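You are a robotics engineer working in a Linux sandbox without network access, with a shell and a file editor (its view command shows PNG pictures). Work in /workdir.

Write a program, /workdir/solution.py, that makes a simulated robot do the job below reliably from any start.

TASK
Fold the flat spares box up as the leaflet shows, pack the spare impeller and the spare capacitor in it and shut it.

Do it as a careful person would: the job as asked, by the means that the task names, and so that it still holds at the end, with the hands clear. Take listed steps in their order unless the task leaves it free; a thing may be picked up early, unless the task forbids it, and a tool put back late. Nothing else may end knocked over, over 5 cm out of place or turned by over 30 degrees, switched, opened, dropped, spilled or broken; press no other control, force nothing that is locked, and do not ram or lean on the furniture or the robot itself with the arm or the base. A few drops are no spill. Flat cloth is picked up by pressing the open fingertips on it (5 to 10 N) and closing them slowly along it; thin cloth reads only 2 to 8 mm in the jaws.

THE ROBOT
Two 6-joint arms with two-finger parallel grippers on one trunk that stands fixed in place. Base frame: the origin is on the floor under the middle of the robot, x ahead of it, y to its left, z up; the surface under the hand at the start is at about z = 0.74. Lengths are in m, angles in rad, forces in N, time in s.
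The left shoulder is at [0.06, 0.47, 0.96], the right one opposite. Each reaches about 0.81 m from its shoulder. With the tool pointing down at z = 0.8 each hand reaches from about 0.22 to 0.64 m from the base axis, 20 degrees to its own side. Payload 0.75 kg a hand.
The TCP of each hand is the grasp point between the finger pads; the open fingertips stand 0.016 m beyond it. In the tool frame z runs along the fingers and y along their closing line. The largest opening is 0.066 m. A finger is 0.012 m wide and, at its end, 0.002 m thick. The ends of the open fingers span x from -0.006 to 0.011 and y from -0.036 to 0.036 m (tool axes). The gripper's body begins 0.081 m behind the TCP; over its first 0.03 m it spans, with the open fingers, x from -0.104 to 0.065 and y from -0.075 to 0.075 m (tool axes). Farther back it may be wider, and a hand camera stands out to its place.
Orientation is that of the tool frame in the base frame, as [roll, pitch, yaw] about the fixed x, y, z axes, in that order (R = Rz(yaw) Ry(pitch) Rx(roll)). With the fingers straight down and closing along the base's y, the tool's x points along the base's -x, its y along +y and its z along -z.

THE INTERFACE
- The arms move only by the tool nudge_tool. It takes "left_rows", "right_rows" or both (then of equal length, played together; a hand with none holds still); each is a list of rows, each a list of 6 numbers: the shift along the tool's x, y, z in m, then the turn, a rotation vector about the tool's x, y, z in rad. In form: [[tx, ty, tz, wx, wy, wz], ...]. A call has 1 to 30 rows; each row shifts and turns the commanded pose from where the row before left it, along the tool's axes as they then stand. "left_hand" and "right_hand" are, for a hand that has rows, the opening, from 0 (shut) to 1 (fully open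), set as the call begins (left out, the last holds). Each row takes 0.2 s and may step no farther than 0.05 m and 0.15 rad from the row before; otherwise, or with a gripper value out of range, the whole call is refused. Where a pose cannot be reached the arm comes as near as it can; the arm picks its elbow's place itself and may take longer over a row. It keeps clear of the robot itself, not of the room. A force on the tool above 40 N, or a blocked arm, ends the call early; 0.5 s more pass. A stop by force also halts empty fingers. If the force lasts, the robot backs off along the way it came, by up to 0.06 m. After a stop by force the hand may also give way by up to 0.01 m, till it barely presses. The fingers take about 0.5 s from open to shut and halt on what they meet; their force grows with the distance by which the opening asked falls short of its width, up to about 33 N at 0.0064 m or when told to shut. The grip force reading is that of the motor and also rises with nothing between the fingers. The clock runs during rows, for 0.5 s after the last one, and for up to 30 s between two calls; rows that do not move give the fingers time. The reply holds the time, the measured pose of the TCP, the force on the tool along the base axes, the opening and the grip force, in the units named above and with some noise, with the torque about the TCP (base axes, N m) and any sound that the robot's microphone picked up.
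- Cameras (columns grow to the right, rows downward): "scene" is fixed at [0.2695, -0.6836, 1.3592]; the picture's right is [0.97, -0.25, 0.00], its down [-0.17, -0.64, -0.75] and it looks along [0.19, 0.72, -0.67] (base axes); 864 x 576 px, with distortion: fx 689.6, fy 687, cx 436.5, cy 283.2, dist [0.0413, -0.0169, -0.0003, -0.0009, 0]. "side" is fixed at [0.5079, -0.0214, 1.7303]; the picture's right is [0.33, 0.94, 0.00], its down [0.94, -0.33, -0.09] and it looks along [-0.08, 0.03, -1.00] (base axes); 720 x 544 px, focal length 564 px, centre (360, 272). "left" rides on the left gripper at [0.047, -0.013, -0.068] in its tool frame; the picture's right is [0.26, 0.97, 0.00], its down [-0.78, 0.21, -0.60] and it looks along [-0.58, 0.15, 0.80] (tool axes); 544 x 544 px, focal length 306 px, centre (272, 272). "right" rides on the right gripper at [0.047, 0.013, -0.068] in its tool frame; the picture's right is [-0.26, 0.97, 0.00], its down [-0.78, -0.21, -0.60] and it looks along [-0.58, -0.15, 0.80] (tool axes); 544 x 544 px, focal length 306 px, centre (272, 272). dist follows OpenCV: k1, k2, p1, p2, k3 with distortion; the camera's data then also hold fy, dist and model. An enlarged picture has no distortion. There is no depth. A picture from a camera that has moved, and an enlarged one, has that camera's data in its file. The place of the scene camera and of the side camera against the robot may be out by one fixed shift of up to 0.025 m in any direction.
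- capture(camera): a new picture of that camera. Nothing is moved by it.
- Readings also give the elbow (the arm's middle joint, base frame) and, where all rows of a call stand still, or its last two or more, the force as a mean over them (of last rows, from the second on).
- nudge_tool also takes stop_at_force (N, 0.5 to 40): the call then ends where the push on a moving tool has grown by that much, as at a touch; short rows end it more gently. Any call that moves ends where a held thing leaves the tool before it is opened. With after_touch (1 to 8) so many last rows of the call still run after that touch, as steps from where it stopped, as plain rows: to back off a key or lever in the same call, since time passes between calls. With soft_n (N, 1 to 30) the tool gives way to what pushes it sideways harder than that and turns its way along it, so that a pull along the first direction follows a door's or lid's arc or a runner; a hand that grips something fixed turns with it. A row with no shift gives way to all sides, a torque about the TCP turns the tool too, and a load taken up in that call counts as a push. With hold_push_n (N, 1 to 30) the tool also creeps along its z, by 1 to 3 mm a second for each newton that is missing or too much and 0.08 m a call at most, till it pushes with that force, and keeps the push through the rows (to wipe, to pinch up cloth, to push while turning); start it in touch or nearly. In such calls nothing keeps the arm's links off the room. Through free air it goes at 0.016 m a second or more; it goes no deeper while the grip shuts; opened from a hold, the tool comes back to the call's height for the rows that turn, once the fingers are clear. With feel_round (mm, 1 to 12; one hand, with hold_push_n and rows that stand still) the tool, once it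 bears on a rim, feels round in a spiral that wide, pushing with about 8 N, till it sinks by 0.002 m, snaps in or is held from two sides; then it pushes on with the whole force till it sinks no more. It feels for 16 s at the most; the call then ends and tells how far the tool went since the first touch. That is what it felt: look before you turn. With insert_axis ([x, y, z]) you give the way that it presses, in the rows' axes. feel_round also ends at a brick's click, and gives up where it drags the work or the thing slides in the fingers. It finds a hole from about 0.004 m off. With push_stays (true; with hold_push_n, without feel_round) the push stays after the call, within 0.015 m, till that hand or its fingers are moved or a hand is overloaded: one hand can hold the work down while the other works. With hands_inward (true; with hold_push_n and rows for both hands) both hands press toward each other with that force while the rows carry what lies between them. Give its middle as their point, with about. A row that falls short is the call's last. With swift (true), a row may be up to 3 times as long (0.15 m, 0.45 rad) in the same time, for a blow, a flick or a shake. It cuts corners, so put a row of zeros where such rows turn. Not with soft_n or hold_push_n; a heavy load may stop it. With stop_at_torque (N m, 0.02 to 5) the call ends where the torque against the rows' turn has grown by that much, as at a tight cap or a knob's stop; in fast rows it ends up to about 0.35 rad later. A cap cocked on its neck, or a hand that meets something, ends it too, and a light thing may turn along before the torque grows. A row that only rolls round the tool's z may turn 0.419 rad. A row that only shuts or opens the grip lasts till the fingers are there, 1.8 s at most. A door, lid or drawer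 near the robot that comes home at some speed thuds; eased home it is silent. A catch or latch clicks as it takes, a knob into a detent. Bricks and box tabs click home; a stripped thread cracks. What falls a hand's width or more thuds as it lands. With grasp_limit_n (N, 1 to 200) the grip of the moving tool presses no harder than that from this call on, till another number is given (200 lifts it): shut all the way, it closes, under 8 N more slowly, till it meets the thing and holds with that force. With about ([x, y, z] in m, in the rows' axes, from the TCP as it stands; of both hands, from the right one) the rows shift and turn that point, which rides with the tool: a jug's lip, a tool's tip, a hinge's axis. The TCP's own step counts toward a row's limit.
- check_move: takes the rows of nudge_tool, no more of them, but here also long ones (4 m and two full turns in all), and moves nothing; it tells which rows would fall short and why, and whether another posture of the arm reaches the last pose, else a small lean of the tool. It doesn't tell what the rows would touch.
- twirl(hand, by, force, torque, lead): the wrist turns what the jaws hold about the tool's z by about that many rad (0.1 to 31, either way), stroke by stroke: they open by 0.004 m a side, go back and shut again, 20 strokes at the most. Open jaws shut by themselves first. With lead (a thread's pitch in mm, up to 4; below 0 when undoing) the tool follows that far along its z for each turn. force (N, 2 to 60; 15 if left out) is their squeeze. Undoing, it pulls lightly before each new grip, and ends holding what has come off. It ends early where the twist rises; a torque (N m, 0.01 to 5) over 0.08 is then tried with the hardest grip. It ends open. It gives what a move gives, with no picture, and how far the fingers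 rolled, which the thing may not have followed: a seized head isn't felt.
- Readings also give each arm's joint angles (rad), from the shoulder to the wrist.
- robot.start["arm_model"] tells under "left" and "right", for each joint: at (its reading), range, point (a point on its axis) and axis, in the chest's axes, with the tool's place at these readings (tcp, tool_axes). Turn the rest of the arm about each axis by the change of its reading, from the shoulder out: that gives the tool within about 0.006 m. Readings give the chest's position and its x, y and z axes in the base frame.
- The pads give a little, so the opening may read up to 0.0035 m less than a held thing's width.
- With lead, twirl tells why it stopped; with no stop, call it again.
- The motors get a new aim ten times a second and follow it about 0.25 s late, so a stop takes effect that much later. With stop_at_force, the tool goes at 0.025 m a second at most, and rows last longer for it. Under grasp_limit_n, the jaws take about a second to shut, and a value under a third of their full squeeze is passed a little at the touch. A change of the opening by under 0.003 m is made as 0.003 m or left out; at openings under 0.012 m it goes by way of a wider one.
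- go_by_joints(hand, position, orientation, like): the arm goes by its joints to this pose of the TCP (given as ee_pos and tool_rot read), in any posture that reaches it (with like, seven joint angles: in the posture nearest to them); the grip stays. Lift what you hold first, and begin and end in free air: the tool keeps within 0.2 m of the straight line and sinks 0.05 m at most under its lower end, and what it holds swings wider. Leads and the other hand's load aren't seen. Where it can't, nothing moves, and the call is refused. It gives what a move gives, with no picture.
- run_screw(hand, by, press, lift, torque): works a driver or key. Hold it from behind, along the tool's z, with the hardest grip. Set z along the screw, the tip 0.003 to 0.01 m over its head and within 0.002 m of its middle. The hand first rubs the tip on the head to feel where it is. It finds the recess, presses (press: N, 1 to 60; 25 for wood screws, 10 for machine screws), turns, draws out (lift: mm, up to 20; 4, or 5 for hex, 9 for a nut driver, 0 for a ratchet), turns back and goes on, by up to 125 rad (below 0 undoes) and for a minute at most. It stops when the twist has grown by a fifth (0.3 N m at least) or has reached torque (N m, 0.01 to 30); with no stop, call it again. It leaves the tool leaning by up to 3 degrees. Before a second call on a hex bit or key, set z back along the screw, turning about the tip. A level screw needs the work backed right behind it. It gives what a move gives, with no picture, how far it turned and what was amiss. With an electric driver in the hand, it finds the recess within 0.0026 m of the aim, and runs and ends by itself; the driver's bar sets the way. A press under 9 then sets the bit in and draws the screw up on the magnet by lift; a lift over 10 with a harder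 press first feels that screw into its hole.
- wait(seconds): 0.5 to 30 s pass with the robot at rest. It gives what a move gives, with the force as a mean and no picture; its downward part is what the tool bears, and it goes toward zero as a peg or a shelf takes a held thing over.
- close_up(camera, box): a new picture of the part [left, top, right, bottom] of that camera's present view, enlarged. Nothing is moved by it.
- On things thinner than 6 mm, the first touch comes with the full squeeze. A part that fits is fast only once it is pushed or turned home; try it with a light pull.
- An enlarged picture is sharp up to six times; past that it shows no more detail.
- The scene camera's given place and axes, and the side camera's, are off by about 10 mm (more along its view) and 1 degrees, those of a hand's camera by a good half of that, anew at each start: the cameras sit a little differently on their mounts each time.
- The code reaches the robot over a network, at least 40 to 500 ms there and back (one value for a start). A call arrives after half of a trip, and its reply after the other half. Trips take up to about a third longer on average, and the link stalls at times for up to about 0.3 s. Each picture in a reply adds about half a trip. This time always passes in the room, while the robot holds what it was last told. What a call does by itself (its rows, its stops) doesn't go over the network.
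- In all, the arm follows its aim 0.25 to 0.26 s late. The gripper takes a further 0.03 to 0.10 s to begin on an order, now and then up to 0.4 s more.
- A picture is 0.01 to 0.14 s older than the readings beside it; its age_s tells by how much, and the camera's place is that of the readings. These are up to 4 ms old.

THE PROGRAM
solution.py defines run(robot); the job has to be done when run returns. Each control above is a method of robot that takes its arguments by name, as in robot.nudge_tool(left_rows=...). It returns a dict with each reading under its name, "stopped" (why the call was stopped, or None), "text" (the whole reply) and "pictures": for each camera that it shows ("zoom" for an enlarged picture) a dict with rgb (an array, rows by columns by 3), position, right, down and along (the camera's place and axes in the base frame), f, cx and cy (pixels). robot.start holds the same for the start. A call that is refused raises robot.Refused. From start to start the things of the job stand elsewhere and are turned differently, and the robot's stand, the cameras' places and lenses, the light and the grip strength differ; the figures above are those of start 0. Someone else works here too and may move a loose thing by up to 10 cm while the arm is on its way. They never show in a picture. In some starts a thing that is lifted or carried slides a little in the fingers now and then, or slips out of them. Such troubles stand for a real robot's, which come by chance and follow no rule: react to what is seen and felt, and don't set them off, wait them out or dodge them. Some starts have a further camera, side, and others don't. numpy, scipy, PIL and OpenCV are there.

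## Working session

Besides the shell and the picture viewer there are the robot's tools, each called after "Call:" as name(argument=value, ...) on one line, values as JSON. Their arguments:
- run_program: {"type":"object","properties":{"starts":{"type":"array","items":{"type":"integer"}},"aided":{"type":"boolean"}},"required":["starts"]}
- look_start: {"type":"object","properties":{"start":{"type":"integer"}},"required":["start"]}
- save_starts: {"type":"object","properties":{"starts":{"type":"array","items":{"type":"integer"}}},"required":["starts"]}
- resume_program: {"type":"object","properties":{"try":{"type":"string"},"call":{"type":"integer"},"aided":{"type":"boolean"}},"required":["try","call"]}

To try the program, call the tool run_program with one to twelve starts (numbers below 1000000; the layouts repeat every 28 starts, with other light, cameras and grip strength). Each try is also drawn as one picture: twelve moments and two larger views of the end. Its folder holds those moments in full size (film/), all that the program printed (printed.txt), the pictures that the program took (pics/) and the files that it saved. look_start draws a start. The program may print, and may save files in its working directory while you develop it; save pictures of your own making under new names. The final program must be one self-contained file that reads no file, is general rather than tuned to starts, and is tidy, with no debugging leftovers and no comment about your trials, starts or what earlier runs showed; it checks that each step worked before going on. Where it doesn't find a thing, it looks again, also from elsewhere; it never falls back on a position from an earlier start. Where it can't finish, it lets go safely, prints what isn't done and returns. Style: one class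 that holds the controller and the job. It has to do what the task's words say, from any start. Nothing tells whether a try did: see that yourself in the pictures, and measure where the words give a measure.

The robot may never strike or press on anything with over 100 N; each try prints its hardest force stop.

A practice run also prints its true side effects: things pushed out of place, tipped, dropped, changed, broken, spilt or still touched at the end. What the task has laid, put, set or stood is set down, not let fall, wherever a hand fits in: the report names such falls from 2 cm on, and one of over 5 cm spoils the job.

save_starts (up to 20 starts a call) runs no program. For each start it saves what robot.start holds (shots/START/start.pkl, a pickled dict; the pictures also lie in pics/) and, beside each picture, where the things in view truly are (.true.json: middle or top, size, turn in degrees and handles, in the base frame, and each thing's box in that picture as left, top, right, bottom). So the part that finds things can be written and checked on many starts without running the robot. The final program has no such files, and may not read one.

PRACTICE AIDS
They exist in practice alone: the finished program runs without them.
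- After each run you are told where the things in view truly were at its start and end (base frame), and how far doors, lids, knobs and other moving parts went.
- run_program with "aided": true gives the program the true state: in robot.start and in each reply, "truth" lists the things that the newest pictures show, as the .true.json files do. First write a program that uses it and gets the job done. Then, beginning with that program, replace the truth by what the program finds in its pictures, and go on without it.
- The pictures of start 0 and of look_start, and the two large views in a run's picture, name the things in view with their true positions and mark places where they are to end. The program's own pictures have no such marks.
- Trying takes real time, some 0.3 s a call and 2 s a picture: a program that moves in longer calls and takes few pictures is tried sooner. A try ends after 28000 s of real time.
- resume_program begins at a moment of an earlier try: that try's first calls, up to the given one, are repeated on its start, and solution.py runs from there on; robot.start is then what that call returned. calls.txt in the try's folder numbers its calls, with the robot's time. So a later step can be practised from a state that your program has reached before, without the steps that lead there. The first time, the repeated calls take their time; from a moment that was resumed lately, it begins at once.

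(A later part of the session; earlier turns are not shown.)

```bash
cd /workdir/new; cat f4_tray.py f5_lid.py
```

```text
    # ------------------------------------------------------------------ folding the tray

    def place_blank(self, x, y, tolerance):
        """Drag the blank, with a fingertip of each hand on it, to where both hands reach all of it."""
        spots = {self.front: np.array([0., -100., CARD]), self.rear: np.array([0., 200., CARD])}
        tools = {self.front: down(180, -20), self.rear: down(0, -20)}
        for tries in range(9):
            shift, angle = self.way_to(x, y)
            if max(np.linalg.norm(shift), 3 * abs(angle)) < tolerance + tries:
                return
            self.tip = {hand: self.fingertip(x=TIP_X[1]) for hand in HANDS}
            self.approach({hand: (spots[hand] + 70 * Z, tools[hand]) for hand in HANDS}, {hand: OPEN for hand in HANDS})
            shift, angle = self.way_to(x, y)
            self.move({hand: [(spots[hand] + 11 * Z, tools[hand])] for hand in HANDS}, {hand: 0 for hand in HANDS})
            self.move({hand: [(spots[hand], None, -10 * Z)] for hand in HANDS}, step=4)
            ways = {hand: [shift * k + turn(Z, angle * k) @ spots[hand] for k in (.25, .5, .75, 1)] for hand in HANDS}
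            self.move({hand: [(place, None, 7 * unit(way[-1] - spots[hand]) - 14 * Z) for place in way]
                       for hand, way in ways.items()}, step=8)
            self.move({hand: [(way[-1] + 6 * Z, None, (0, 0, 0)), (way[-1] + 70 * Z,)] for hand, way in ways.items()},
                      {hand: 0 for hand in HANDS})
            self.expect(shift, angle)
            self.locate()
        raise RuntimeError('the blank could not be slid into reach')

    def grip_ear_edges(self, side, lean, gap):
        """Take a flat back ear by its long edges: one fingertip outside it, the other in the slit beside it."""
        hand, out, upright = self.rear, side * X, down(0, lean)

        def at(outside, z, roll=8., force=None):
            return out * (EAR_EDGE + outside) + (0, 100, z), turn(side * Y, roll) @ upright, force

        self.tip[hand] = self.fingertip(side * gap / 2, TIP_X[1])
        self.approach({hand: at(6, 70)[:2]}, {hand: gap})
        self.go(hand, at(6, 20))
        self.go(hand, at(6, 8), at(6, 0, force=-2 * Z), step=4)
        z = self.place(hand)[2]
        self.go(hand, at(5, z + .4, force=(0, 0, 0)), at(-3, z + .4), at(-5, z - .5), step=2)
        outside = self.place(hand) @ out - EAR_EDGE
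        self.go(hand, at(outside - 1, z, 8, -2 * out - 3 * Z),
                *[at(outside - 2, z, roll, -2 * out - 8.5 * Z) for roll in (6, 4, 2, 0, -1)], stay=2)
        if self.place(hand)[2] < z + 2.5:
            self.go(hand, at(outside - 1, z, 0, -8.5 * Z), gap=0, stay=3)
            if 37 < self.gap(hand) < 43:
                self.tip[hand] = self.fingertip(-side * 21., TIP_X[1])
                return True
        self.rise(hand, 70, gap=52)
        self.locate()
        return False

    def start_side(self, side, lean, gap, place, next_place):
        """Crease a side wall by its ear far enough to get a finger under it, and slide the blank on."""
        hand = self.rear
        for change in (0, -.4, .4, -.8) * 3:
            self.place_blank(*place, 14)
            if not self.grip_ear_edges(side, lean, gap + change):
                continue
            tip, rotation = self.aim(hand)
            hinge = np.array([tip[0] - 3.9 * side, 0, CARD / 2])
            if self.go(hand, *[(hinge + turn(-side * Y, a) @ (tip + 2 * Z - hinge) + Z * min(a, 10) / 5,
                                turn(-side * Y, a) @ (rotation if a < 3 else down(0, -10)), (0, 0, 0))
                               for a in np.linspace(0, 52, 11)], stay=1):
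                self.carry(hand, *next_place)
            tip = self.aim(hand)[0]
            self.go(hand, (), (tip + 8 * Z,), (tip + (-5 * side, 0, 30),), (tip + (-5 * side, 0, 70),), gap=52)
            self.angles['side', side] = 22.
            self.locate({('side', side): 10.})
            if self.angles['side', side] > 15:
                return
        raise RuntimeError('a side wall would not lift')

    def overfold(self, hand, hinge, out, upright, width, angle, rolling=0.):
        """Push a raised flap over to this angle and hold it there: it springs back by two fifths."""
        self.tip[hand] = self.fingertip(round(upright[:, 1] @ out) * OPEN / 2, TIP_X[int(upright[2, 0] > 0 or rolling > 0)])
        size = width / 47.5

        def at(outside, z, roll=0.):
            return hinge + out * outside * size + Z * z * size, turn(np.cross(out, Z), roll * rolling) @ upright

        def missing():
            offset = self.place(hand) - hinge
            return offset[2] - CARD + offset @ out * np.tan(np.radians(180 - angle))

        outside = hinge + out * (width + 6)
        self.swing({hand: (outside + 85 * Z, upright)}, {hand: OPEN})
        self.go(hand, (outside + 30 * Z,), (outside + 6 * Z,))
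        self.go(hand, at(44, 6), at(39, 14), at(32, 22, 2), at(23, 28, 4), at(12, 30, 6), at(0, 30, 8),
                at(-22, 31, 10), at(-31, 27, 10), at(-35, 21, 10), at(-38, 18, 10), step=6, stay=1)
        for _ in range(7):
            if missing() < .5:
                break
            self.go(hand, (None, None, self.force[hand] - Z * min(1 + 2 * missing(), 24 - self.push(hand)[2], 7)), stay=6)
        self.call('wait', seconds=4)
        self.go(hand, (*at(-30, 28, 8), (0, 0, 0)), at(-22, 36, 4), at(-5, 55), (hinge + 80 * Z,), step=12)

    def fold_side(self, side):
        """Fold a side wall, whose crease has been started, right over onto the bottom, so that it stays upright."""
        wall, ears = ('side', side), (('front ear', side), ('back ear', side))
        for more in range(4):
            self.overfold(self.rear, np.array([side * SIDE_X, 55, 0]), side * X, down(0, -20),
                          SIDE_EDGE - SIDE_X, 158 + 2 * more, rolling=1.)
            self.angles.update({wall: 91., **dict.fromkeys(ears, -28.)})
            self.locate({wall: 6., **dict.fromkeys(ears, 10.)}, {wall: 20., **dict.fromkeys(ears, 0.)}, retreat=False)
            if self.angles[wall] > 83:
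                return
        raise RuntimeError('a side wall would not stand')

    def fold_sides(self):
        self.place_blank(395, -10, 8)
        self.start_side(FAR, -22, 42., (392, -10), (428, -10))
        self.start_side(NEAR, -10, 42.5, (426, -10), (372, -18))
        self.park(self.rear)
        self.hold_down(self.front, (0, -50), down(0, 30), 20)
        self.locate(retreat=False)
        for side in (NEAR, FAR):
            self.fold_side(side)
        self.rise(self.front)
        self.locate({name: 6. for name in self.angles})

    def fold_ear(self, hand, name, side, end):
        """Pinch an ear from above and twist it well past square. end is -1 at the front and 1 at the back."""
        hinge = np.array([side * SIDE_X, end * EAR_Y, 35.])
        self.tip[hand] = self.fingertip()

        def at(angle, upright, above=0.):
            twist = turn(Z, side * end * angle)
            return hinge + twist @ Y * end * 36 + above * Z, twist @ upright

        def roll_needed(upright):
            first = last = self.solve(hand, *at(start, upright))
            for angle in range(0, 161, 20):
                last = self.solve(hand, *at(angle, upright), last)
            return max(abs(first[5]), abs(last[5]))

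        start = max(self.angles.get(name, 0.), -21.)
        upright = min((down(0), down(180)), key=roll_needed)
        while start < -10 and abs(self.solve(hand, *at(start, upright))[5]) > 2.93:
            start += 2
        self.swing({hand: at(start, upright, 50)}, {hand: 48})
        self.go(hand, at(start, upright))
        self.go(hand, gap=0, stay=3)
        done = self.holds_card(hand) and self.go(hand, *[at(a, upright) for a in np.linspace(start, 160, 24)[1:]], stay=1)
        if done:
            self.call('wait', seconds=2.5)
            done = self.holds_card(hand) and self.go(hand, *[at(a, upright) for a in np.linspace(160, 92, 10)[1:]])
        place = self.aim(hand)[0]
        self.go(hand, (), (place + 3 * Z,), (place + 25 * Z,), (place + 55 * Z,), gap=26)
        self.angles[name] = 89. if done else start + 30
        self.locate({name: 6. if done else 30.}, retreat=False)

    def fold_ears(self, hand, end):
        for side in (NEAR, FAR):
            name = ('front ear' if end < 0 else 'back ear', side)
            for _ in range(4):
                self.fold_ear(hand, name, side, end)
                if self.angles[name] > 78:
                    break
            else:
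                raise RuntimeError('an ear would not stay folded')

    def fold_front_ears(self):
        self.hold_down(self.rear, (0, 170), down(0, -15), 8)
        self.fold_ears(self.front, -1)
        self.rise(self.rear)
        self.locate()

    def raise_front(self):
        """Lift the blank by a side wall, slide a finger under the front wall's edge and crease that wall upward."""
        hand, holder = self.front, self.rear
        self.tip[holder], self.tip[hand] = self.fingertip(), self.fingertip(-28.)
        wall, upright = np.array([-SIDE_X, 40., 28.]), down(0, -20)
        under, fork = np.array([0., -156., 14.]), turn(X, 52) @ down(90)
        self.approach({holder: (wall + 55 * Z, upright), hand: (under + (0, -50, 25), fork)}, {holder: 44, hand: 56})
        self.go(holder, (wall, upright))
        self.go(holder, gap=0, stay=3)
        lifted = self.holds_card(holder) and self.move(
            {holder: [(wall + (18, 0, 62), turn(Y, 18) @ upright)], hand: [(under - 45 * Y, fork)]}, step=10)
        if not (lifted and self.go(hand, (under,), step=10) and self.holds_card(holder)):
            self.go(hand, (under + (0, -50, 25),))
            self.rise(holder, 60, gap=44)
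            return False
        self.go(holder, (wall, upright), step=10)
        self.go(holder, (), (wall + 5 * Z,), (wall + 60 * Z,), (wall + (60, 30, 80),), gap=40)
        self.hold_down(holder, (0, 30), down(180, 38), 14, look=False)

        def at(angle, radius=76.):
            return np.array([0, FRONT_Y - 1.5, CARD / 2]) + turn(X, -angle) @ Y * -radius, fork

        self.go(hand, *[at(a) for a in (20, 30, 40, 50)], *[at(a, 72) for a in (60, 70, 80, 90, 96)], step=8, stay=1)
        self.call('wait', seconds=5)
        self.go(hand, *[at(a, 72) for a in (80, 65, 50)], (at(50, 72)[0] - 40 * fork[:, 2],))
        self.angles.update(front=51., top=0., inner=0.)
        self.locate({'front': 6., 'top': 3., 'inner': 3.}, {'front': 0.}, retreat=False)
        if self.angles['front'] > 30:
            return True
        self.rise(holder)
        return False

    def roll_inner_wall(self):
        """Roll the inner wall over the ears with one finger, till both walls lie between the jaws."""
        hand, gap = self.front, 50.
        self.tip[hand] = self.fingertip(gap / 2 + 1)

        def at(front, top, inner, radius, tilt, force=None):
            rotation, shift = fold({'front': front, 'top': top, 'inner': inner})['inner']
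            return rotation @ (0, INNER_Y - radius, 0) + shift, turn(X, tilt) @ down(90), force

        if self.angles['top'] < 25:
            self.go(hand, ((0, -175, 95), turn(X, 45) @ down(90)), ((0, -175, 70),), gap=gap)
            self.go(hand, *[at(f, 0, 0, 24, 45) for f in (48, 62, 76, 88)], step=8)
            self.go(hand, at(90, 12, 4, 24, 42, 7 * Y), at(90, 30, 4, 25, 40, 7 * Y - 3 * Z), at(90, 50, 4, 26, 36, 4 * Y - 5 * Z),
                    at(89, 70, 4, 30, 32, Y - 6 * Z), at(89, 90, 4, 34, 26, -6 * Z), step=4)
        else:
            self.swing({hand: ((0, -80, 110), turn(X, 26) @ down(90))}, {hand: gap})
            self.go(hand, ((0, -80, 62),), ((0, -62, 58),), at(89, 90, 0, 34, 26, 2 * Y - 3 * Z), step=6)
        self.go(hand, at(89, 92, 20, 36, 18, -2 * Y - 6 * Z), at(89, 92, 40, 37, 8, -4 * Y - 4 * Z),
                at(89, 92, 52, 39, 2, -4 * Y - 3 * Z), step=4)
        self.tip[hand] = self.fingertip(18.)
        self.go(hand, at(89, 92, 60, 38.5, 0, -4 * Y - Z), at(89, 92, 67, 38, 0, -4 * Y), gap=34, step=3)
        self.tip[hand] = self.fingertip()
        self.go(hand, ((0, -67.5, 12.5), None, (0, 0, 0)), gap=0, step=5, stay=2)

    def seat_tabs(self):
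        """Squeeze the two walls together, then ease the grip and slide down, so that the tabs drop into their slots."""
        hand = self.front
        self.rise(self.rear)
        self.park(self.rear)
        for _ in range(15):
            self.go(hand, ((0, FRONT_Y - 1 + self.gap(hand) / 2, 12.5), None, 2 * Z), gap=0, stay=5)
            if self.gap(hand) < 9.5:
                break
        self.expect((self.place(hand) - (0, WALL_Y, 0)) * (X + Y), 0)
        self.go(hand, (self.place(hand), None, (0, 0, 0)))
        self.carry(hand, 385, 0)
        place = self.place(hand)
        self.go(hand, (place, None, -6 * Z), stay=2)
        self.go(hand, (place - 6 * Z, None, -14 * Z), gap=5, step=1, stay=2)
        self.go(hand, gap=8.3, stay=5)
        self.go(hand, (None, None, (0, 0, 0)), (place,), (place + 55 * Z,), gap=24)
        self.angles.update(front=89.5, top=80., inner=99.)
        self.locate(otherwise=FRONT_SPRUNG)

    def press_tabs_home(self):
        hand, top = self.front, np.array([0, WALL_Y, WALL_TOP])
        self.tip[hand] = self.fingertip()
        self.approach({hand: (top + 40 * Z, down(180))}, {hand: OPEN})
        self.go(hand, (top + 9 * Z,))
        self.go(hand, (top, None, -3 * Z), step=3)
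        self.go(hand, (None, None, -14 * Z), stay=4)
        self.go(hand, (None, None, -24 * Z), stay=4)
        self.rise(hand, 40)
        self.angles.update(top=89.6, inner=89.6)

    def fold_front_wall(self):
        if not any(self.raise_front() for _ in range(5)):
            raise RuntimeError('the front wall would not lift')
        for _ in range(3):
            self.roll_inner_wall()
            self.seat_tabs()
            if self.angles['front'] > 80:
                self.press_tabs_home()
                return
            self.hold_down(self.rear, (0, 30), down(180, 38), 14)
        raise RuntimeError('the tabs would not catch in their slots')

    # ------------------------------------------------------------------ folding the back and the lid

    def grip_front_wall(self):
        hand = self.front
        self.tip[hand] = self.fingertip()
        for _ in range(3):
            self.approach({hand: ((0, WALL_Y, 90), down(90))}, {hand: 44})
            self.go(hand, ((0, WALL_Y, 22),))
            self.go(hand, gap=0, stay=3)
            if 6.5 < self.gap(hand) < 11:
                return
            self.go(hand, (), ((0, WALL_Y, 90),), gap=44)
        raise RuntimeError('the front wall could not be gripped')

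    def fold_back_ears(self):
        self.hold_down(self.front, (0, WALL_Y), down(0, 35), 12, height=WALL_TOP)
        self.fold_ears(self.rear, 1)
        self.rise(self.front, 40)
        self.park(self.rear)

    def crease_back_wall(self):
        """Pin the back wall and tip the tray up, so that the lid afterwards stands clear of the bench."""
        hand, pin, hinge = self.front, self.rear, np.array([0, BACK_Y, CARD / 2])
        self.grip_front_wall()
        self.carry(hand, 388, -116)
        self.hold_down(pin, (0, BACK_Y + 13), down(180, 38), 16, gap=0)
        place, rotation = self.aim(hand)

        def at(angle):
            return hinge + turn(X, -angle) @ (place - hinge), turn(X, -angle) @ rotation

        self.go(hand, *map(at, range(8, 33, 8)), step=10, stay=8)
        self.go(hand, *map(at, (26, 20)), step=10)
        self.move({hand: [at(16), at(8), at(0)], pin: [(self.aim(pin)[0] + (0, 10, 70) * np.array(k), None, (0, 0, 0)) for k in (.2, .6, 1)]}, step=12)
        self.angles['back'] = 13.
        self.swing({pin: ((0, 330, 150), turn(X, -52) @ down(90))}, {pin: OPEN})
        self.go(hand, (), (self.aim(hand)[0] + 70 * Z,), gap=30)
        self.locate({'back': 4., 'lid': 2.})

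    def hold_lid(self, x, y, force):
        """Press the lid, which stands a little off the bench, flat with the front hand."""
        hand, spot = self.front, np.array([x, y, CARD])
        rotation, shift = fold(self.angles)['lid']
        self.go(hand, (rotation @ spot + shift + 8 * Z, down(180, -36)))
        self.go(hand, (spot, None, -10 * Z), step=4)
        for _ in range(3):
            if self.place(hand)[2] > CARD + 2.5 and self.push(hand)[2] < 28:
                self.go(hand, (None, None, self.force[hand] - 5 * Z))
        self.press(hand, force)

    def release_lid(self):
        place = self.aim(self.front)[0]
        self.go(self.front, (place + 3 * Z, None, (0, 0, 0)), (place + 30 * Z,), step=5)
        self.go(self.front, (place + 85 * Z,))

    def start_lid_flap(self, name):
        """Put a finger under a wing or the flap, press the lid flat and lift the finger."""
        hand, holder, fork = self.rear, self.front, turn(X, -52) @ down(90)
        if name == 'flap':
            out, hinge, hold = Y, np.array([0, FLAP_Y, 0]), (0, 200)
            way = [(27, 7), (25, 12), (20, 19), (13, 24), (4, 27), (-5, 26)]
        else:
            out, hinge, hold = name[1] * X, np.array([name[1] * WING_X, 232, 0]), (name[1] * 25, 200)
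            way = [(32, 7), (30, 12), (26, 17), (20, 21), (13, 24), (7, 25)]
        way = [hinge + out * outside + Z * z for outside, z in way]
        self.tip[hand], self.tip[holder] = self.fingertip(OPEN / 2), self.fingertip(x=TIP_X[1])
        self.approach({hand: (way[0] + (0, 55, 50), fork), holder: ((*hold, 88), down(180, -36))}, {hand: OPEN, holder: OPEN},
                      {'back': 4., 'lid': 2.})
        self.go(hand, (way[0] + 50 * Y,), (way[0],), step=12)
        self.hold_lid(*hold, 20)
        self.go(hand, *[(place, None, 6 * Z - (2 + k) * out) for k, place in enumerate(way[1:])], step=4, stay=4)
        self.go(hand, (way[-1] + 28 * out, None, (0, 0, 0)), (way[-1] + 28 * out + (0, 35, 25),), (way[0] + (0, 55, 80),))
        self.release_lid()
        self.angles[name] = 50.
        self.locate({name: 20., 'back': 4.})

    def overfold_wing(self, side, angle):
        hand, holder, hinge = self.rear, self.front, np.array([side * WING_X, 228, 0])
        self.approach({hand: (hinge + (0, 30, 110), down(180, 20)), holder: ((0, 150, 88), down(180, -36))})
        self.hold_lid(0, 150, 18)
        self.overfold(hand, hinge, side * X, down(180, 20), WING, angle)
        self.release_lid()
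        self.angles['wing', side] = 92.
        self.locate({('wing', side): 18., 'back': 4.})

    def fold_wings_and_flap(self):
        """The wings are creased to stand square; the flap only half way, so that it later grips the front wall."""
        for name in (('wing', NEAR), ('wing', FAR), 'flap'):
            for _ in range(4):
                if self.angles.get('back', 0) < 6:
                    self.crease_back_wall()
                self.start_lid_flap(name)
                if self.angles[name] > 25:
                    break
            else:
                raise RuntimeError('a wing or the flap would not lift')
        for side in (NEAR, FAR):
            for more in range(3):
                self.overfold_wing(side, 157 + 4 * more)
                if self.angles['wing', side] > 87:
                    break
            else:
                raise RuntimeError('a wing would not stand')

    def shift_tray(self, *goal):
        """Slide the tray by its front wall to a place and yaw on the bench."""
        for _ in range(4):
            shift, angle = self.way_to(*goal)
            if np.linalg.norm(shift) < 12 and abs(angle) < 5:
                return
            self.grip_front_wall()
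            self.carry(self.front, *goal)
            self.go(self.front, (), (self.aim(self.front)[0] + 70 * Z,), gap=30)
            self.locate()
        raise RuntimeError('the tray could not be slid into place')

    @staticmethod
    def behind_lid(back, lid, along, force=2.):
        """The rear hand's pose against the outside of the lid, at these crease angles."""
        rotation, shift = fold({'back': back, 'lid': lid})['lid']
        clear = 16.5 * np.tan(np.radians(np.clip(62 - back - lid, 0, 58))) + 4.9 * abs(np.sin(np.radians(back + lid - 142)))
        place = rotation @ (0, along, -clear) + shift
        return np.r_[place[:2], max(place[2], 6)], down(180, 38), force * rotation[:, 2]

    @staticmethod
    def on_flap(lid, flap, along, force=0.):
        """The front hand's pose with one fingertip on the flap, this far from its crease, and the other on the lid."""
        placed = fold({'back': 90, 'lid': lid, 'flap': flap})
        (rotation, shift), (lid_rotation, lid_shift) = placed['flap'], placed['lid']
        place = rotation @ (0, FLAP_Y + along, 0) + shift
        tilt = np.degrees(np.arcsin((place - lid_shift) @ lid_rotation[:, 2] / STRADDLE)) + lid - 90
        return place, turn(X, tilt) @ down(90), force * rotation[:, 2]

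    def push_back_wall_up(self, along, lids):
        """Hold the tray down and bring the back wall upright, by a push on the lid at this y of the blank.

        lids holds the lid's own angle at the start and at the end.
        """
        hand, first = self.rear, max(self.angles['back'] - 20, 8)
        start = self.behind_lid(first, lids[0], along + 4, 0)
        outside = start[0] + 65 * Y + 3 * Z
        self.tip[hand] = self.fingertip()
        self.swing({hand: (outside + (0, 20, 80), start[1])}, {hand: OPEN})
        self.hold_down(self.front, (0, WALL_Y), down(180, -45), 16, height=WALL_TOP)
        self.go(hand, (outside,), start)
        self.go(hand, *[self.behind_lid(*at, along) for at in np.linspace((first, lids[0]), (90, lids[1]), 10)[1:]], step=15)

    def raise_back_wall(self):
        self.push_back_wall_up(250, (0, 0))
        self.call('wait', seconds=2)
        self.go(self.rear, *[self.behind_lid(back, 0, 250, 0) for back in (75, 60, 45, 33)], ((0, 290, 95),), step=15)
        self.rise(self.front, 40)
        self.park(self.rear)
        self.angles.update(back=36., lid=0.)
        self.locate({'back': 8., 'lid': 4.})

    def straddle_flap(self):
        """Bend the lid over the tray and hand it over to the front hand; the rear hand then backs the back wall.

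        A lid that is creased already is pushed near its crease, or it would bend before the back wall stands.
        """
        front, rear = self.front, self.rear
        if self.angles['lid'] < 20:
            along = 185
            self.push_back_wall_up(250, (0, 0))
            self.go(rear, *[self.behind_lid(90, *at) for at in ((10, 235), (20, 215), (30, 198), (42, along), (55, along))], step=10)
        else:
            along = 147
            self.push_back_wall_up(along, (45, 63))
        self.go(front, (self.aim(front)[0] + 4 * Z, None, (0, 0, 0)), ((0, -102, 70),))
        self.go(rear, self.behind_lid(90, 63, along, 3), step=5)
        self.tip = {front: self.fingertip(-STRADDLE / 2), rear: self.fingertip(x=TIP_X[1])}
        place, rotation, _ = self.on_flap(63, 56, 29)
        self.go(front, ((0, -115, 82),), ((0, -140, 140), rotation), (place + 35 * Z,), gap=STRADDLE)
        self.go(front, (place + 12 * Z,), (place,), step=5)
        self.go(rear, (self.aim(rear)[0] + (0, 6, 8), None, (0, 0, 0)), ((0, 90, 66),), ((0, 90, 42),),
                ((0, 77, 42), None, -2 * Y), step=10)

    def steer_flap_in(self):
        """Bend the flap past square and bring it down behind the front wall. Returns whether it went in freely."""
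        hand = self.front
        self.go(hand, *[self.on_flap(*at) for at in ((63, 70, 29, 1), (63, 85, 29, 2), (64, 97, 29, 3), (67, 105, 29, 3))], step=3)
        miss = Y * (self.aim(hand)[0] - self.place(hand) + self.place(self.rear) - self.aim(self.rear)[0] - 1)
        way = [self.on_flap(*at) for at in ((70, 106, 28, 3), (73, 106, 27, 3), (76, 105, 25, 3), (79, 102, 21, 3))]
        return (self.go(hand, *[(place + miss, *rest) for place, *rest in way], step=3, stop_at_force=22)
                and np.linalg.norm(self.place(hand) - self.aim(hand)[0]) < 7)

    def tuck_lid_in(self):
        front, rear = self.front, self.rear
        self.straddle_flap()
        entered = self.steer_flap_in()
        self.tip[front] = self.fingertip(STRADDLE / 2)
        if entered:
            self.go(front, (self.aim(front)[0] - 8 * Y, None, (0, 0, 0)), (None, down(90)), step=4)
            self.go(front, ((0, -33, WALL_TOP), None, -3 * Z), step=3, stay=3)
            self.call('wait', seconds=5)
        self.go(front, (self.aim(front)[0] + (0, -3, 15), None, (0, 0, 0)), step=3)
        self.go(front, ((0, -60, 135),), ((0, -140, 200),))
        self.go(rear, ((0, 100, 42), None, (0, 0, 0)), ((0, 170, 40),), ((0, 260, 130),))
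        self.angles.update(back=88., lid=92., flap=86.)
        self.locate({'back': 4., 'lid': 4.}, LID_SPRUNG)

    def press_lid_flush(self):
        hand, spot = self.front, np.array([0, -48., WALL_TOP])
        self.tip[hand] = self.fingertip()
        self.approach({hand: (spot + 45 * Z, down(180))}, {hand: OPEN})
        self.go(hand, (spot + 16 * Z,), (spot + 4 * Z,), step=6)
        for _ in range(8):
            proud = self.place(hand)[2] - WALL_TOP + 1.5
            if proud < .6 or self.push(hand)[2] > 22:
                break
            self.go(hand, (self.aim(hand)[0] - Z * min(proud, 3),), step=1.5)
        self.call('wait', seconds=10)
        self.rise(hand, 60)
        self.park(hand)
        self.call('wait', seconds=8)
        self.locate({'back': 4., 'lid': 4.}, LID_SPRUNG)

    def is_shut(self, within):
        return self.angles['back'] > 82 and self.angles['back'] + self.angles['lid'] > 180 - within

    def shut_lid(self):
        for _ in range(4):
            if not self.is_shut(12):
                self.shift_tray(395, -80)
                self.tuck_lid_in()
            if self.is_shut(12):
                self.press_lid_flush()
                if self.is_shut(3):
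                    return
        raise RuntimeError('the lid would not stay shut')
```

```bash
cd /workdir/new; cat f6_spares.py f7_job.py f9_run.py; cat dv0.py dv1.py
```

```text
    # ------------------------------------------------------------------ the spares

    def bench_map(self, view, height):
        """A view laid on a level plane over the bench, one pixel to the mm, its rows along x."""
        place, axes = self.camera(view)
        points = np.stack(np.meshgrid(*map(np.arange, *BENCH), [self.table + height], indexing='ij'), -1)[:, :, 0]
        return cv2.remap(cv2.GaussianBlur(view['rgb'].astype('f4'), (0, 0), .8),
                         project(view, (points - place) @ axes).astype('f4'), None, cv2.INTER_LINEAR)

    def dark_things(self, view, heights):
        """The outlines of the dark, colourless things that stand free and fill their footprint between two heights."""
        colours, upper = (self.bench_map(view, height) for height in heights)
        lights = colours.max(2), upper.max(2)
        seen = np.r_[lights[0][lights[0] > 0], 1.]
        level = np.median(seen[seen > .55 * np.percentile(seen, 90)])
        around = cv2.morphologyEx(cv2.blur(lights[0], (5, 5)), cv2.MORPH_CLOSE, np.ones((121, 121), 'u1'))
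        for share in (.6, .52, .68):
            dark = [cv2.morphologyEx((light < share * np.clip(around, .8 * level, 1.2 * level)).astype('u1'),
                                     cv2.MORPH_CLOSE, np.ones((5, 5), 'u1')) for light in lights]
            labels = cv2.connectedComponents(cv2.morphologyEx(dark[0], cv2.MORPH_OPEN, np.ones((5, 5), 'u1')))[1]
            solid = cv2.morphologyEx(dark[0] & dark[1], cv2.MORPH_OPEN, np.ones((3, 3), 'u1'))
            for contour in cv2.findContours(solid, cv2.RETR_LIST, cv2.CHAIN_APPROX_NONE)[0]:
                if not 300 < cv2.contourArea(contour) < 9000:
                    continue
                blob = cv2.drawContours(0 * solid, [contour], 0, 1, -1) > 0
                whole = labels == np.sort(labels[blob])[blob.sum() // 2]
                if whole.sum() < 1.6 * blob.sum() + 1200:
                    ring = (cv2.dilate(whole.astype('u1'), np.ones((13, 13), 'u1')) > 0) & ~whole
                    ratio = (np.median(colours[blob], 0) + 8) / (np.median(colours[ring], 0) + 8)
                    if ratio[0] < 1.1 * ratio[2] and ratio[0] < .72:
                        yield contour

    def brass_bush(self, view, near):
        """The pixel of the bench map, close to a given one, with the bright ring on the impeller's dark hub."""
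        radii = np.hypot(*np.mgrid[-16:17, -16:17])
        ring, hub = (radii > 4) & (radii < 8), (radii > 10) & (radii < 16)
        match = cv2.filter2D(np.log(self.bench_map(view, 26.)[..., 0] + 20), -1, ring / ring.sum() - hub / hub.sum())
        rows, columns = np.indices(match.shape)
        match[np.hypot(columns - near[0], rows - near[1]) > 18] = 0
        return np.unravel_index(match.argmax(), match.shape)[::-1] if match.max() > .3 else near

    def spot(self, view, name):
        """The place of a spare on the bench and the heading of its short side, or None if it is not seen."""
        spare = SPARES[name]
        for contour in self.dark_things(view, spare.heights):
            middle, reach = cv2.minEnclosingCircle(contour)
            if spare.areas[0] < cv2.contourArea(contour) < spare.areas[1] and -11 < reach - spare.radius < 6:
                centre, size, angle = cv2.minAreaRect(contour)
                middle = centre if name == 'capacitor' else self.brass_bush(view, middle)
                return np.r_[BENCH[0] + middle[::-1], self.table], 90 * (size[0] < size[1]) - angle
        return None

    @staticmethod
    def hand_for(place):
        return 'left' if place[1] > 0 else 'right'

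    def stand_aside(self, *hands):
        """Bring the hands, by default both, up to their own sides, one after the other."""
        for hand in hands or HANDS:
            if np.abs(self.joints[hand] - self.posture(*ASIDE)).max() > .01:
                self.swing_joints({hand: self.posture(*ASIDE)}, {hand: OPEN})

    def look_down(self, place, height, attempt):
        """A view from straight over a place on the bench, or as near as an arm gets; each attempt turns it anew."""
        hand = self.hand_for(place)
        if np.linalg.norm(self.aim(hand)[0][:2] - self.from_bench(place, np.eye(3))[0][:2]) > 130:
            self.stand_aside(hand)
        self.stand_aside(HANDS[hand == 'left'])
        side = 1 if hand == 'right' else -1
        outward = unit((place - SHOULDER * (1, side, 1)) * (X + Y))
        rotation = down(np.degrees(np.arctan2(outward[1], outward[0])) - 90 + side * (-35, 35, -70, 70)[attempt % 4], 20)
        self.tip[hand] = self.fingertip()
        above = place - rotation @ (-15, 0, height)
        for offset in sorted(range(-300, 200, 15), key=abs):
            goal = self.from_bench(above + offset * outward, rotation)
            if self.reaches(hand, *goal):
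                self.swing({hand: goal}, {hand: OPEN})
                break
        return self.as_view(hand, self.call('capture', camera=hand)['pictures'][hand])

    def find(self, name):
        """Look for a spare where it was last seen, then all over the bench, and measure it from close by."""
        first = 1 if name == 'impeller' else -1
        lookouts = [(np.array([x, y * side, self.table]), 250) for x, y in LOOKOUTS for side in (first, -first)]
        if name in self.last_seen:
            lookouts = [(self.last_seen[name], height) for height in (150, 250, 250)] + lookouts
        for attempt, (place, height) in enumerate(lookouts):
            found = self.spot(self.look_down(place, height, attempt), name)
            for closer in range(4 if found else 0):
                if found and height < 200 and np.linalg.norm(found[0] - place) < 20:
                    self.last_seen[name] = found[0]
                    return found
                place, height = found[0] if found else place, 150
                found = self.spot(self.look_down(place, height, closer), name)
        raise RuntimeError(f'the {name} was not found')

    def in_tray(self, place):
        return (np.abs(self.from_bench(place, np.eye(3))[0][:2]) < (SIDE_X, BACK_Y)).all()

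    def choose_grip(self, name, hand, place, heading):
        """The tool's rotation and the jaws' opening for a spare: upright if it can be, off the leaflet and the walls."""
        grips = [(heading + k * 90, 44 + 16 * (k % 2), 3 * (k % 2)) for k in range(4)]
        if name == 'impeller':
            grips = [(angle, 50, 0) for angle in range(0, 360, 30)]
        choices, walled = [], self.in_tray(place)
        for (angle, gap, cost), lean in product(grips, (0,) if walled else (0, -15, -28, -40, 15, 28, 40)):
            tip, rotation = self.from_bench(place + SPARES[name].depth * Z, down(angle, lean))
            if self.reaches(hand, tip, rotation) and self.reaches(hand, tip + 50 * Z, rotation):
                bracket = (place + down(angle, lean) @ (-104, 0, -97))[0]
                cost += abs(lean) / 10 + max(bracket - 630, 0) / 10 + abs(self.solve(hand, tip, rotation)[5]) / 3
                cost += walled * max(0, *(np.abs(tip) + np.abs(rotation) @ (17, gap / 2 + 20, 0))[:2] - (92, 68))
                choices.append((cost, rotation, gap))
        if not choices:
            raise RuntimeError(f'the {name} lies out of reach')
        return min(choices, key=lambda choice: choice[0])[1:]

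    def holds(self, hand, name):
        """Whether the jaws are on the spare; it is noted as being where the hand is."""
        self.last_seen[name] = (self.origin + self.axes @ self.place(hand)) * (X + Y) + self.table * Z
        return SPARES[name].widths[0] < self.gap(hand) < SPARES[name].widths[1]

    def let_go(self, hand):
        place = self.aim(hand)[0]
        self.go(hand, (place, None, (0, 0, 0)), gap=min(max(self.gap(hand) + 14, 40), OPEN), stay=2)
        self.go(hand, (place + 20 * Z,), (place * (X + Y) + Z * max(place[2] + 25, 90),))

    def pick(self, name, place, heading):
        """Grip a spare and lift it just off the bench. Returns the hand that has it, or None."""
        hand, depth = self.hand_for(place), SPARES[name].depth
        rotation, gap = self.choose_grip(name, hand, place, heading)
        spot = self.from_bench(place, rotation)[0]
        self.swing({hand: (spot + 75 * Z, rotation)}, {hand: gap})
        self.go(hand, (spot + 36 * Z,))
        self.go(hand, (spot + depth * Z,), step=3, stop_at_force=14)
        if self.place(hand)[2] < depth + 5:
            self.go(hand, gap=0, stay=3)
            if self.holds(hand, name) and self.go(hand, (spot + (depth + 14) * Z,), step=5) and self.holds(hand, name):
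                return hand
        self.let_go(hand)
        return None

    def convey(self, hand, goal, turns):
        """Carry what the hand holds level to a place, with the least of these turns that the arm can make."""
        place, rotation = self.aim(hand)
        for angle in sorted(turns, key=abs):
            parts = np.linspace(0, 1, 3 + int(max(abs(angle) / 20, np.linalg.norm(goal - place) / 40)))[1:]
            way = [(place + (goal - place) * (k, k, 0), turn(Z, angle * k) @ rotation) for k in parts]
            if all(self.reaches(hand, *pose) for pose in way):
                return self.go(hand, *way)
        return False

    def set_down(self, hand, name, floor):
        """Lower a spare onto a floor at this height and let go. Returns whether it was held to the last."""
        place = self.aim(hand)[0] * (X + Y) + (floor + SPARES[name].depth) * Z
        self.go(hand, (place + 10 * Z,), step=10)
        self.go(hand, (place, None, -2 * Z), step=2, stop_at_force=14)
        held = self.holds(hand, name)
        self.let_go(hand)
        return held

    def clear_of_box(self, place, margin):
        offsets = edges(self.angles)[0] - self.from_bench(place, np.eye(3))[0]
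        return np.hypot(offsets[:, 0], offsets[:, 1]).min() > margin

    def put_aside(self, hand, name):
        """Set the spare in the hand down at that hand's end of the bench."""
        places = [np.array([510., y if hand == 'left' else -y, self.table]) for y in (430, 460, 490, 520, 550)]
        place = next((place for place in places if self.clear_of_box(place, SPARES[name].radius + 50)), places[-1])
        arrived = self.convey(hand, self.from_bench(place, np.eye(3))[0], range(-150, 151, 30))
        return self.set_down(hand, name, 0.) and arrived

    def make_room(self):
        """Move the spares that lie where the blank will be worked on."""
        for name, spare in SPARES.items():
            for _ in range(6):
                place, heading = self.find(name)
                x, y, _ = self.handed @ place
                if not (-300 < y + spare.radius and y - spare.radius < 350 and x - spare.radius < 590):
                    if self.clear_of_box(place, spare.radius + 25):
                        break
                hand = self.pick(name, place, heading)
                if hand and self.put_aside(hand, name):
                    break
            else:
                raise RuntimeError(f'the {name} could not be moved out of the way')
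        self.stand_aside()

    def lies_at(self, slot):
        """Whether something other than card shows at this place in the tray."""
        place = self.origin + self.axes @ slot
        colours = self.bench_map(self.look_down(place, 150, 0), 18.) + 8
        warmth, (x, y) = np.log(colours[..., 0] / colours[..., 2]), (place[:2] - BENCH[0]).astype(int)
        card = np.percentile(warmth[x - 60:x + 60, y - 60:y + 60], 80)
        return np.percentile(warmth[x - 15:x + 16, y - 15:y + 16], 30) < card - CARD_STEP / 2

    def carry_in(self, hand, name, slot):
        """Bring the spare in the hand over the side wall to its slot, low as long as can be. Returns whether it got there."""
        spare, tip = SPARES[name], self.aim(hand)[0]

        def square_turns():
            closing = self.aim(hand)[1][:, 1]
            return 90 - np.degrees(np.arctan2(closing[1], closing[0])) + 180 * np.arange(-2, 2)

        if not self.in_tray(self.last_seen[name]):
            other, side = HANDS[hand == 'left'], 1 if hand == self.front else -1
            self.swing({other: ((-270 * side, -30, 170), down(90 * side, -10))})
            self.locate(retreat=False)
            tip = side * (SIDE_X + spare.radius + 18) * X
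            if not self.convey(hand, tip, square_turns()):
                return False
        return self.go(hand, (tip * (X + Y) + (WALL_TOP + 11 + spare.depth) * Z,)) and self.convey(hand, slot, square_turns())

    def pack(self, name, end):
        """Set a spare down in the open tray, toward this end of it."""
        slot = end * SPARES[name].slot * X
        for _ in range(8):
            place, heading = self.find(name)
            if np.linalg.norm(self.from_bench(place, np.eye(3))[0] - slot) < 12:
                return
            hand = self.pick(name, place, heading)
            if not hand:
                continue
            if abs(self.aim(hand)[1][2, 0]) > .1:
                self.put_aside(hand, name)
            elif self.carry_in(hand, name, slot):
                if self.set_down(hand, name, CARD) and self.lies_at(slot):
                    return
            elif self.holds(hand, name):
                self.set_down(hand, name, 0.)
            else:
                self.let_go(hand)
        raise RuntimeError(f'the {name} could not be packed')

    def pack_spares(self):
        """With the lid turned away from the robot, each hand reaches the tray from its own side."""
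        self.shift_tray(370, 0, -90)
        end = 1 if self.hand_for(self.last_seen['impeller']) == self.front else -1
        self.pack('impeller', end)
        self.pack('capacitor', -end)
        self.stand_aside()

    # ------------------------------------------------------------------ the job

    def withdraw(self):
        """Set down what a hand still holds, open both hands and take them up and away."""
        for hand in HANDS:
            self.restart(hand)
            if self.reply[hand + '_finger_force'] > 15 and self.gap(hand) > 12:
                self.go(hand, (self.aim(hand)[0] * (X + Y) + 5 * Z,), step=4, stop_at_force=10)
            self.let_go(hand)
        self.stand_aside()

    def run(self):
        steps = [('finding the blank', self.find_blank), ('making room for it', self.make_room),
                 ('folding the sides', self.fold_sides), ('folding the front ears', self.fold_front_ears),
                 ('folding the front wall', self.fold_front_wall), ('folding the back ears', self.fold_back_ears),
                 ('folding the wings and the flap', self.fold_wings_and_flap), ('raising the back wall', self.raise_back_wall),
                 ('packing the spares', self.pack_spares), ('shutting the lid', self.shut_lid)]
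        try:
            while steps:
                steps[0][1]()
                steps.pop(0)
            self.stand_aside()
            print('The box is folded, packed and shut.')
        except (RuntimeError, self.robot.Refused) as trouble:
            print(f'Stopped: {trouble}. Not done: {", ".join(name for name, _ in steps)}.')
            with suppress(RuntimeError, self.robot.Refused):
                self.withdraw()


def run(robot):
    BoxPacker(robot).run()
# ---------------------------------------------------------------- development overlay
import pickle,copy,sys
from PIL import Image
QLO=np.array([-3.054,-1.815,0.035,-3.054,-1.833,-3.054]); QHI=np.array([3.054,1.222,3.107,3.054,2.199,3.054])
BOXES={'rail':(-28,22,-75,75,-108,-78),'motor':(-45,25,-40,40,-150,-90),'brk':(-105,-30,-23,23,-140,-81),'cam':(25,64,-29,4,-100,-54),'wrist':(-22,22,-35,35,-220,-140)}
def _pts(b):
    lo,hi=np.array(b[::2],float),np.array(b[1::2],float); g=[np.linspace(l,u,max(2,int((u-l)/14)+1)) for l,u in zip(lo,hi)]
    G=np.stack(np.meshgrid(*g),-1).reshape(-1,3); return G[((G==lo)|(G==hi)).any(1)]
BP={k:_pts(b) for k,b in BOXES.items()}
def body(h,q,g):
    p,R=forward(h,q); w=p-R@Z*HAND; e=SHOULDER+about_z(q[0])@about_y(q[1]+CRANK)@Z*UPPER_ARM; e=MIRROR@e if h=='left' else e
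    R=R@MIRROR if h=='right' else R; P={k:v@R.T+p for k,v in BP.items()}
    F=[(xx,s*(g/2+yy),16-d) for s in (1,-1) for d in np.linspace(0,60,9) for xx in (8.3+.21*d,-1.5-.35*d) for yy in (.09*d,2.3+min(.42*d,22))]
    P['fing']=np.array(F)@R.T+p
    u=unit(e-w); a=unit(np.cross(u,Z)); b=np.cross(u,a)
    P['arm']=np.array([w+u*d+a*i+b*j for d in range(0,300,25) for i in(-22,22) for j in(-22,22)])
    return P,p,R
def sdf(P,b):
    lo,hi=np.array(b[::2]),np.array(b[1::2]); d=np.maximum(lo-P,P-hi); return (np.linalg.norm(np.maximum(d,0),axis=1)+np.minimum(d.max(1),0)).min()
def wrist_reach(q): p,R=forward('right',q); return np.linalg.norm(p-R@Z*HAND-SHOULDER)
TRUE={'front wall':'front','wall top':'top','inner wall':'inner','back wall':'back','lid':'lid','lid flap':'flap'}
for _w,_k in (('right',1),('left',-1)): TRUE.update({_w+' side':('side',_k),_w+' front ear':('front ear',_k),_w+' back ear':('back ear',_k),_w+' lid wing':('wing',_k)})
def short(n): return n if isinstance(n,str) else {'side':'side','front ear':'ear','back ear':'rear','wing':'wing'}[n[0]]+'-+'[n[1]>0]
LOG=open('log.txt','w'); DRY=False; STATE=None
def log(*a): print(*a,file=LOG,flush=True)
I=lambda v:','.join(str(int(round(e))) for e in v)
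class Dev(BoxPacker):
    calls=0; quiet=False
    def __init__(s,robot,state=None):
        super().__init__(robot); s.truth={}; s.oldA={}; s.oldP=''; s.grip={h:66 for h in HANDS}; s.first=robot.start['pictures']; s.note(robot.start)
        if state: s.__dict__.update(state); robot.start['pictures']=s.first; s.quiet=s.keep_views=False
    def note(s,r):
        for t in r.get('truth',[]) or []: s.truth[t['name'].replace('flat spares box','').strip()]=t
    def call(s,name,**kw):
        s.calls+=1; r=super().call(name,**kw); s.note(r)
        if r.get('stopped'): log('STOP',r['stopped'][:150])
        if name in('nudge_tool','wait'):
            ex=[l[:200] for l in r['text'].split('\n') if l and not l.startswith(('left_','right_','left joints','right joints','chest','clock','stops so','stopped in'))]
            if ex: log('   TEXT',ex)
        return r
    def mark(s,name):
        if DRY: return
        d={k:v for k,v in s.__dict__.items() if k not in('robot','reply')}; d['calls']=s.calls
        d['first']={c:{**p,'rgb':np.zeros((*p['rgb'].shape[:2],0),'u1')} for c,p in s.first.items()}
        pickle.dump(d,open(f'state_{name}.pkl','wb')); log('MARK',name,s.calls)
    def trueA(s):
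        f=lambda n:n if isinstance(n,str) or s.front=='right' else (n[0],-n[1])
        return {f(TRUE[k]):v['now'] for k,v in s.truth.items() if k in TRUE}
    def info(s):
        if '' not in s.truth: return ''
        t=s.truth['']; A=s.trueA(); ch={k:v for k,v in A.items() if abs(v-s.oldA.get(k,0))>1.5}; s.oldA.update(ch)
        now=f"@{I(np.array(t['centre'])*1000)} {t['yaw']:.0f} {t['tilt']} rel {I((s.axes.T@(np.array(t['centre'])*1000-s.origin))[:2])}"; old=s.oldP; s.oldP=now
        return '| '+' '.join(f'{short(k)}={v:.0f}' for k,v in ch.items())+(' '+now if now!=old else '')
    def where(s):
        f=sys._getframe(2)
        while f.f_code.co_name in('go','move','swing','swing_joints','follow','track','track_either','locate'): f=f.f_back
        return f.f_code.co_name[:11]+':'+str(f.f_lineno-f.f_code.co_firstlineno)
    def follow(s,paths,gaps,**kw):
        s.grip.update(gaps); tag=s.where()
        if DRY: s.clear({h:[q for q,_ in v] for h,v in paths.items()},tag)
        ok=super().follow(paths,gaps,**kw)
        if not DRY and not s.quiet and not tag.startswith(('find_bl','survey','approach','park','look_d','stand_a')):
            for h in paths: p=s.place(h); log(f"{tag} {h[0]} {I(p)} e{I(p-s.aim(h)[0])} F{I(s.push(h))} g{s.gap(h):.1f}/{s.reply[h+'_finger_force']:.0f}",s.info())
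        return ok
    def track(s,views,creases,reach):
        o,A=s.origin.copy(),dict(s.angles); ok=super().track(views,creases,reach); T=s.trueA()
        e=f"err {I(s.origin[:2]-np.array(s.truth['']['centre'][:2])*1000)} {(np.degrees(np.arctan2(s.axes[0,1],s.axes[1,1]))+s.truth['']['yaw']+180)%360-180:.1f}" if '' in s.truth else ''
        log('  see',s.where(),s.calls,'ok' if ok else 'FAIL',' '.join(f"{v['fitted']}/{v['tested']}" for v in views),'moved',I((s.origin-o)[:2]),e,' '.join(f'{short(k)}={s.angles.get(k,0):.0f}({T.get(k,np.nan):.0f})' for k,v in creases.items() if v>2.5 or abs(s.angles.get(k,0)-T.get(k,s.angles.get(k,0)))>4),s.info())
        if not ok or getattr(s,'keep_views',False): pickle.dump((views,o,s.axes,A,s.rig,creases,T),open(f'see{s.calls:03d}.pkl','wb'))
        return ok
    def calibrate(s,views,reach):
        ok=super().calibrate(views,reach); log('calib',ok,' '.join(f"{v['fitted']}/{v['tested']}" for v in views),I(s.origin),s.info(),'slack',round(max(np.linalg.norm(v['slack'][3:]) for v in views),1))
        if not ok: pickle.dump((views,s.origin,s.axes,{},s.rig,{},{}),open(f'see{s.calls:03d}.pkl','wb'))
        return ok
    def as_view(s,*a): return None if DRY else super().as_view(*a)
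    def locate(s,*a,**k): return True if DRY else super().locate(*a,**k)
    def gap(s,h): return {'holds':35,'let_go':35,'grip_ear_edges':40,'grip_front_wall':8,'seat_tabs':8}.get(sys._getframe(1).f_code.co_name,2) if DRY else super().gap(h)
    def press(s,*a):
        if not DRY: super().press(*a)
    def snapshot(s,name,P=(0,-60,30),half=120,cam='scene'):
        if DRY: return
        if cam in HANDS: Image.fromarray(s.call('capture',camera=cam)['pictures'][cam]['rgb']).save(name+'.png'); return
        v=s.as_view(cam,s.first[cam]); R,t=s.to_camera(v); c=R@P+t; u=project(v,c); k=v['f']*half/c[2]; Hh,W=v['rgb'].shape[:2]
        Image.fromarray(s.call('close_up',camera=cam,box=[int(max(0,u[0]-k*1.4)),int(max(0,u[1]-k)),int(min(W,u[0]+k*1.4)),int(min(Hh,u[1]+k))])['pictures']['zoom']['rgb']).save(name+'.png')
    def clear(s,qs,tag):
        n=max(len(v) for v in qs.values()); worst={}
        def low(k,d,lim):
            if d<lim and d<worst.get(k,99): worst[k]=d
        T=fold(s.angles)
        for k in sorted({*range(0,n,2),n-1}):
            Bd={h:body(h,qs[h][k] if h in qs else s.joints[h],s.grip[h]) for h in HANDS}
            for h,g in (HANDS,HANDS[::-1]):
                _,p,R=Bd[g]
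                for a,P in Bd[h][0].items():
                    L=(P-p)@R
                    if np.linalg.norm(L,axis=1).min()<260:
                        for b,box in BOXES.items(): low(f'{h[0]}.{a}-{b}',sdf(L,box),14)
                    if h in qs:
                        low(f'{h[0]}.{a}-plate',sdf(P,(-500,165,-600,600,0,830)),14); low(f'{h[0]}.{a}-leaflet',sdf(P-np.outer(P[:,2]-740,[.35,0,0]),(615,900,-300,300,0,1000)),5)
                        if a!='fing':
                            low(f'{h[0]}.{a}-table',P[:,2].min()-740,10); Lb=(P-s.origin)@s.axes
                            if Lb[:,2].min()<280:
                                for nm,(Q,t) in T.items():
                                    if t.any(): pl=PANELS[nm][3]; low(f'{h[0]}.{a}-{nm}',sdf((Lb-t)@Q,(pl[:,0].min(),pl[:,0].max(),pl[:,1].min(),pl[:,1].max(),0,3)),8)
                        elif tag.startswith(('find','appr','park','surv')): low(f'{h[0]}.fing-table',P[:,2].min()-740,25)
                if h in qs:
                    q=qs[h][k]; low(h[0]+'.reach',606-wrist_reach(q),14); low(h[0]+'.q5',np.degrees(abs(q[4])),17); low(h[0]+'.limit',np.degrees(min((q-QLO).min(),(QHI-q).min())),5)
        if worst: log('   !!',tag,' '.join(f'{k}={v:.0f}' for k,v in sorted(worst.items(),key=lambda e:e[1])[:4]))
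    def spares(s): return ' '.join(f"{n[6:9]}@{I(np.array(t['centre'])*1000)}/{t['yaw']:.0f}/{t['tilt']}" for n,t in s.truth.items() if n.startswith('spare '))
    def spot(s,v,n):
        if DRY: return s.last_seen.get(n,DRYSPOT[n]),23.
        r=super().spot(v,n); log('  spot',s.calls,n[:3],r and (I(r[0][:2]),round(r[1])),s.spares()); return r
    def lies_at(s,slot):
        r=DRY or super().lies_at(slot); log('  lies',r,s.spares()); return r
    def withdraw(s): log('GIVE UP',repr(sys.exc_info()[1])); super().withdraw()
DRYSPOT={'impeller':np.array([534,-287,740.]),'capacitor':np.array([410,256,740.])}
def _wrap(n):
    f=getattr(BoxPacker,n)
    def g(s,*a):
        import time; t=time.process_time(); r=f(s,*a); log('DONE',n,round(s.reply['clock']),'cpu',round(time.process_time()-t)); s.mark(n); return r
    setattr(Dev,n,g)
for _n in 'find_blank make_room fold_sides fold_front_ears fold_front_wall fold_back_ears fold_wings_and_flap raise_back_wall pack_spares shut_lid'.split(): _wrap(_n)
STEPS='find_blank make_room fold_sides fold_front_ears fold_front_wall fold_back_ears fold_wings_and_flap raise_back_wall pack_spares shut_lid'.split()
def run_from(robot,first=None,last=None):
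    s=Dev(robot,STATE); i=STEPS.index(first) if first else 0; j=STEPS.index(last) if last else 99
    for k,n in enumerate(STEPS):
        if k<i or k>j: setattr(Dev,n,lambda s:None)
    s.run(); s.snapshot('end',(0,0,30),170); log(s.info(),s.spares())
```

```bash
cd /workdir/new; cat f[0-8]_*.py f9_run.py > ../solution.py; python -c "import ast;ast.parse(open('/workdir/solution.py').read())"; python -m pyflakes ../solution.py 2>&1 | head
```

```text
python3.13: No module named pyflakes
```

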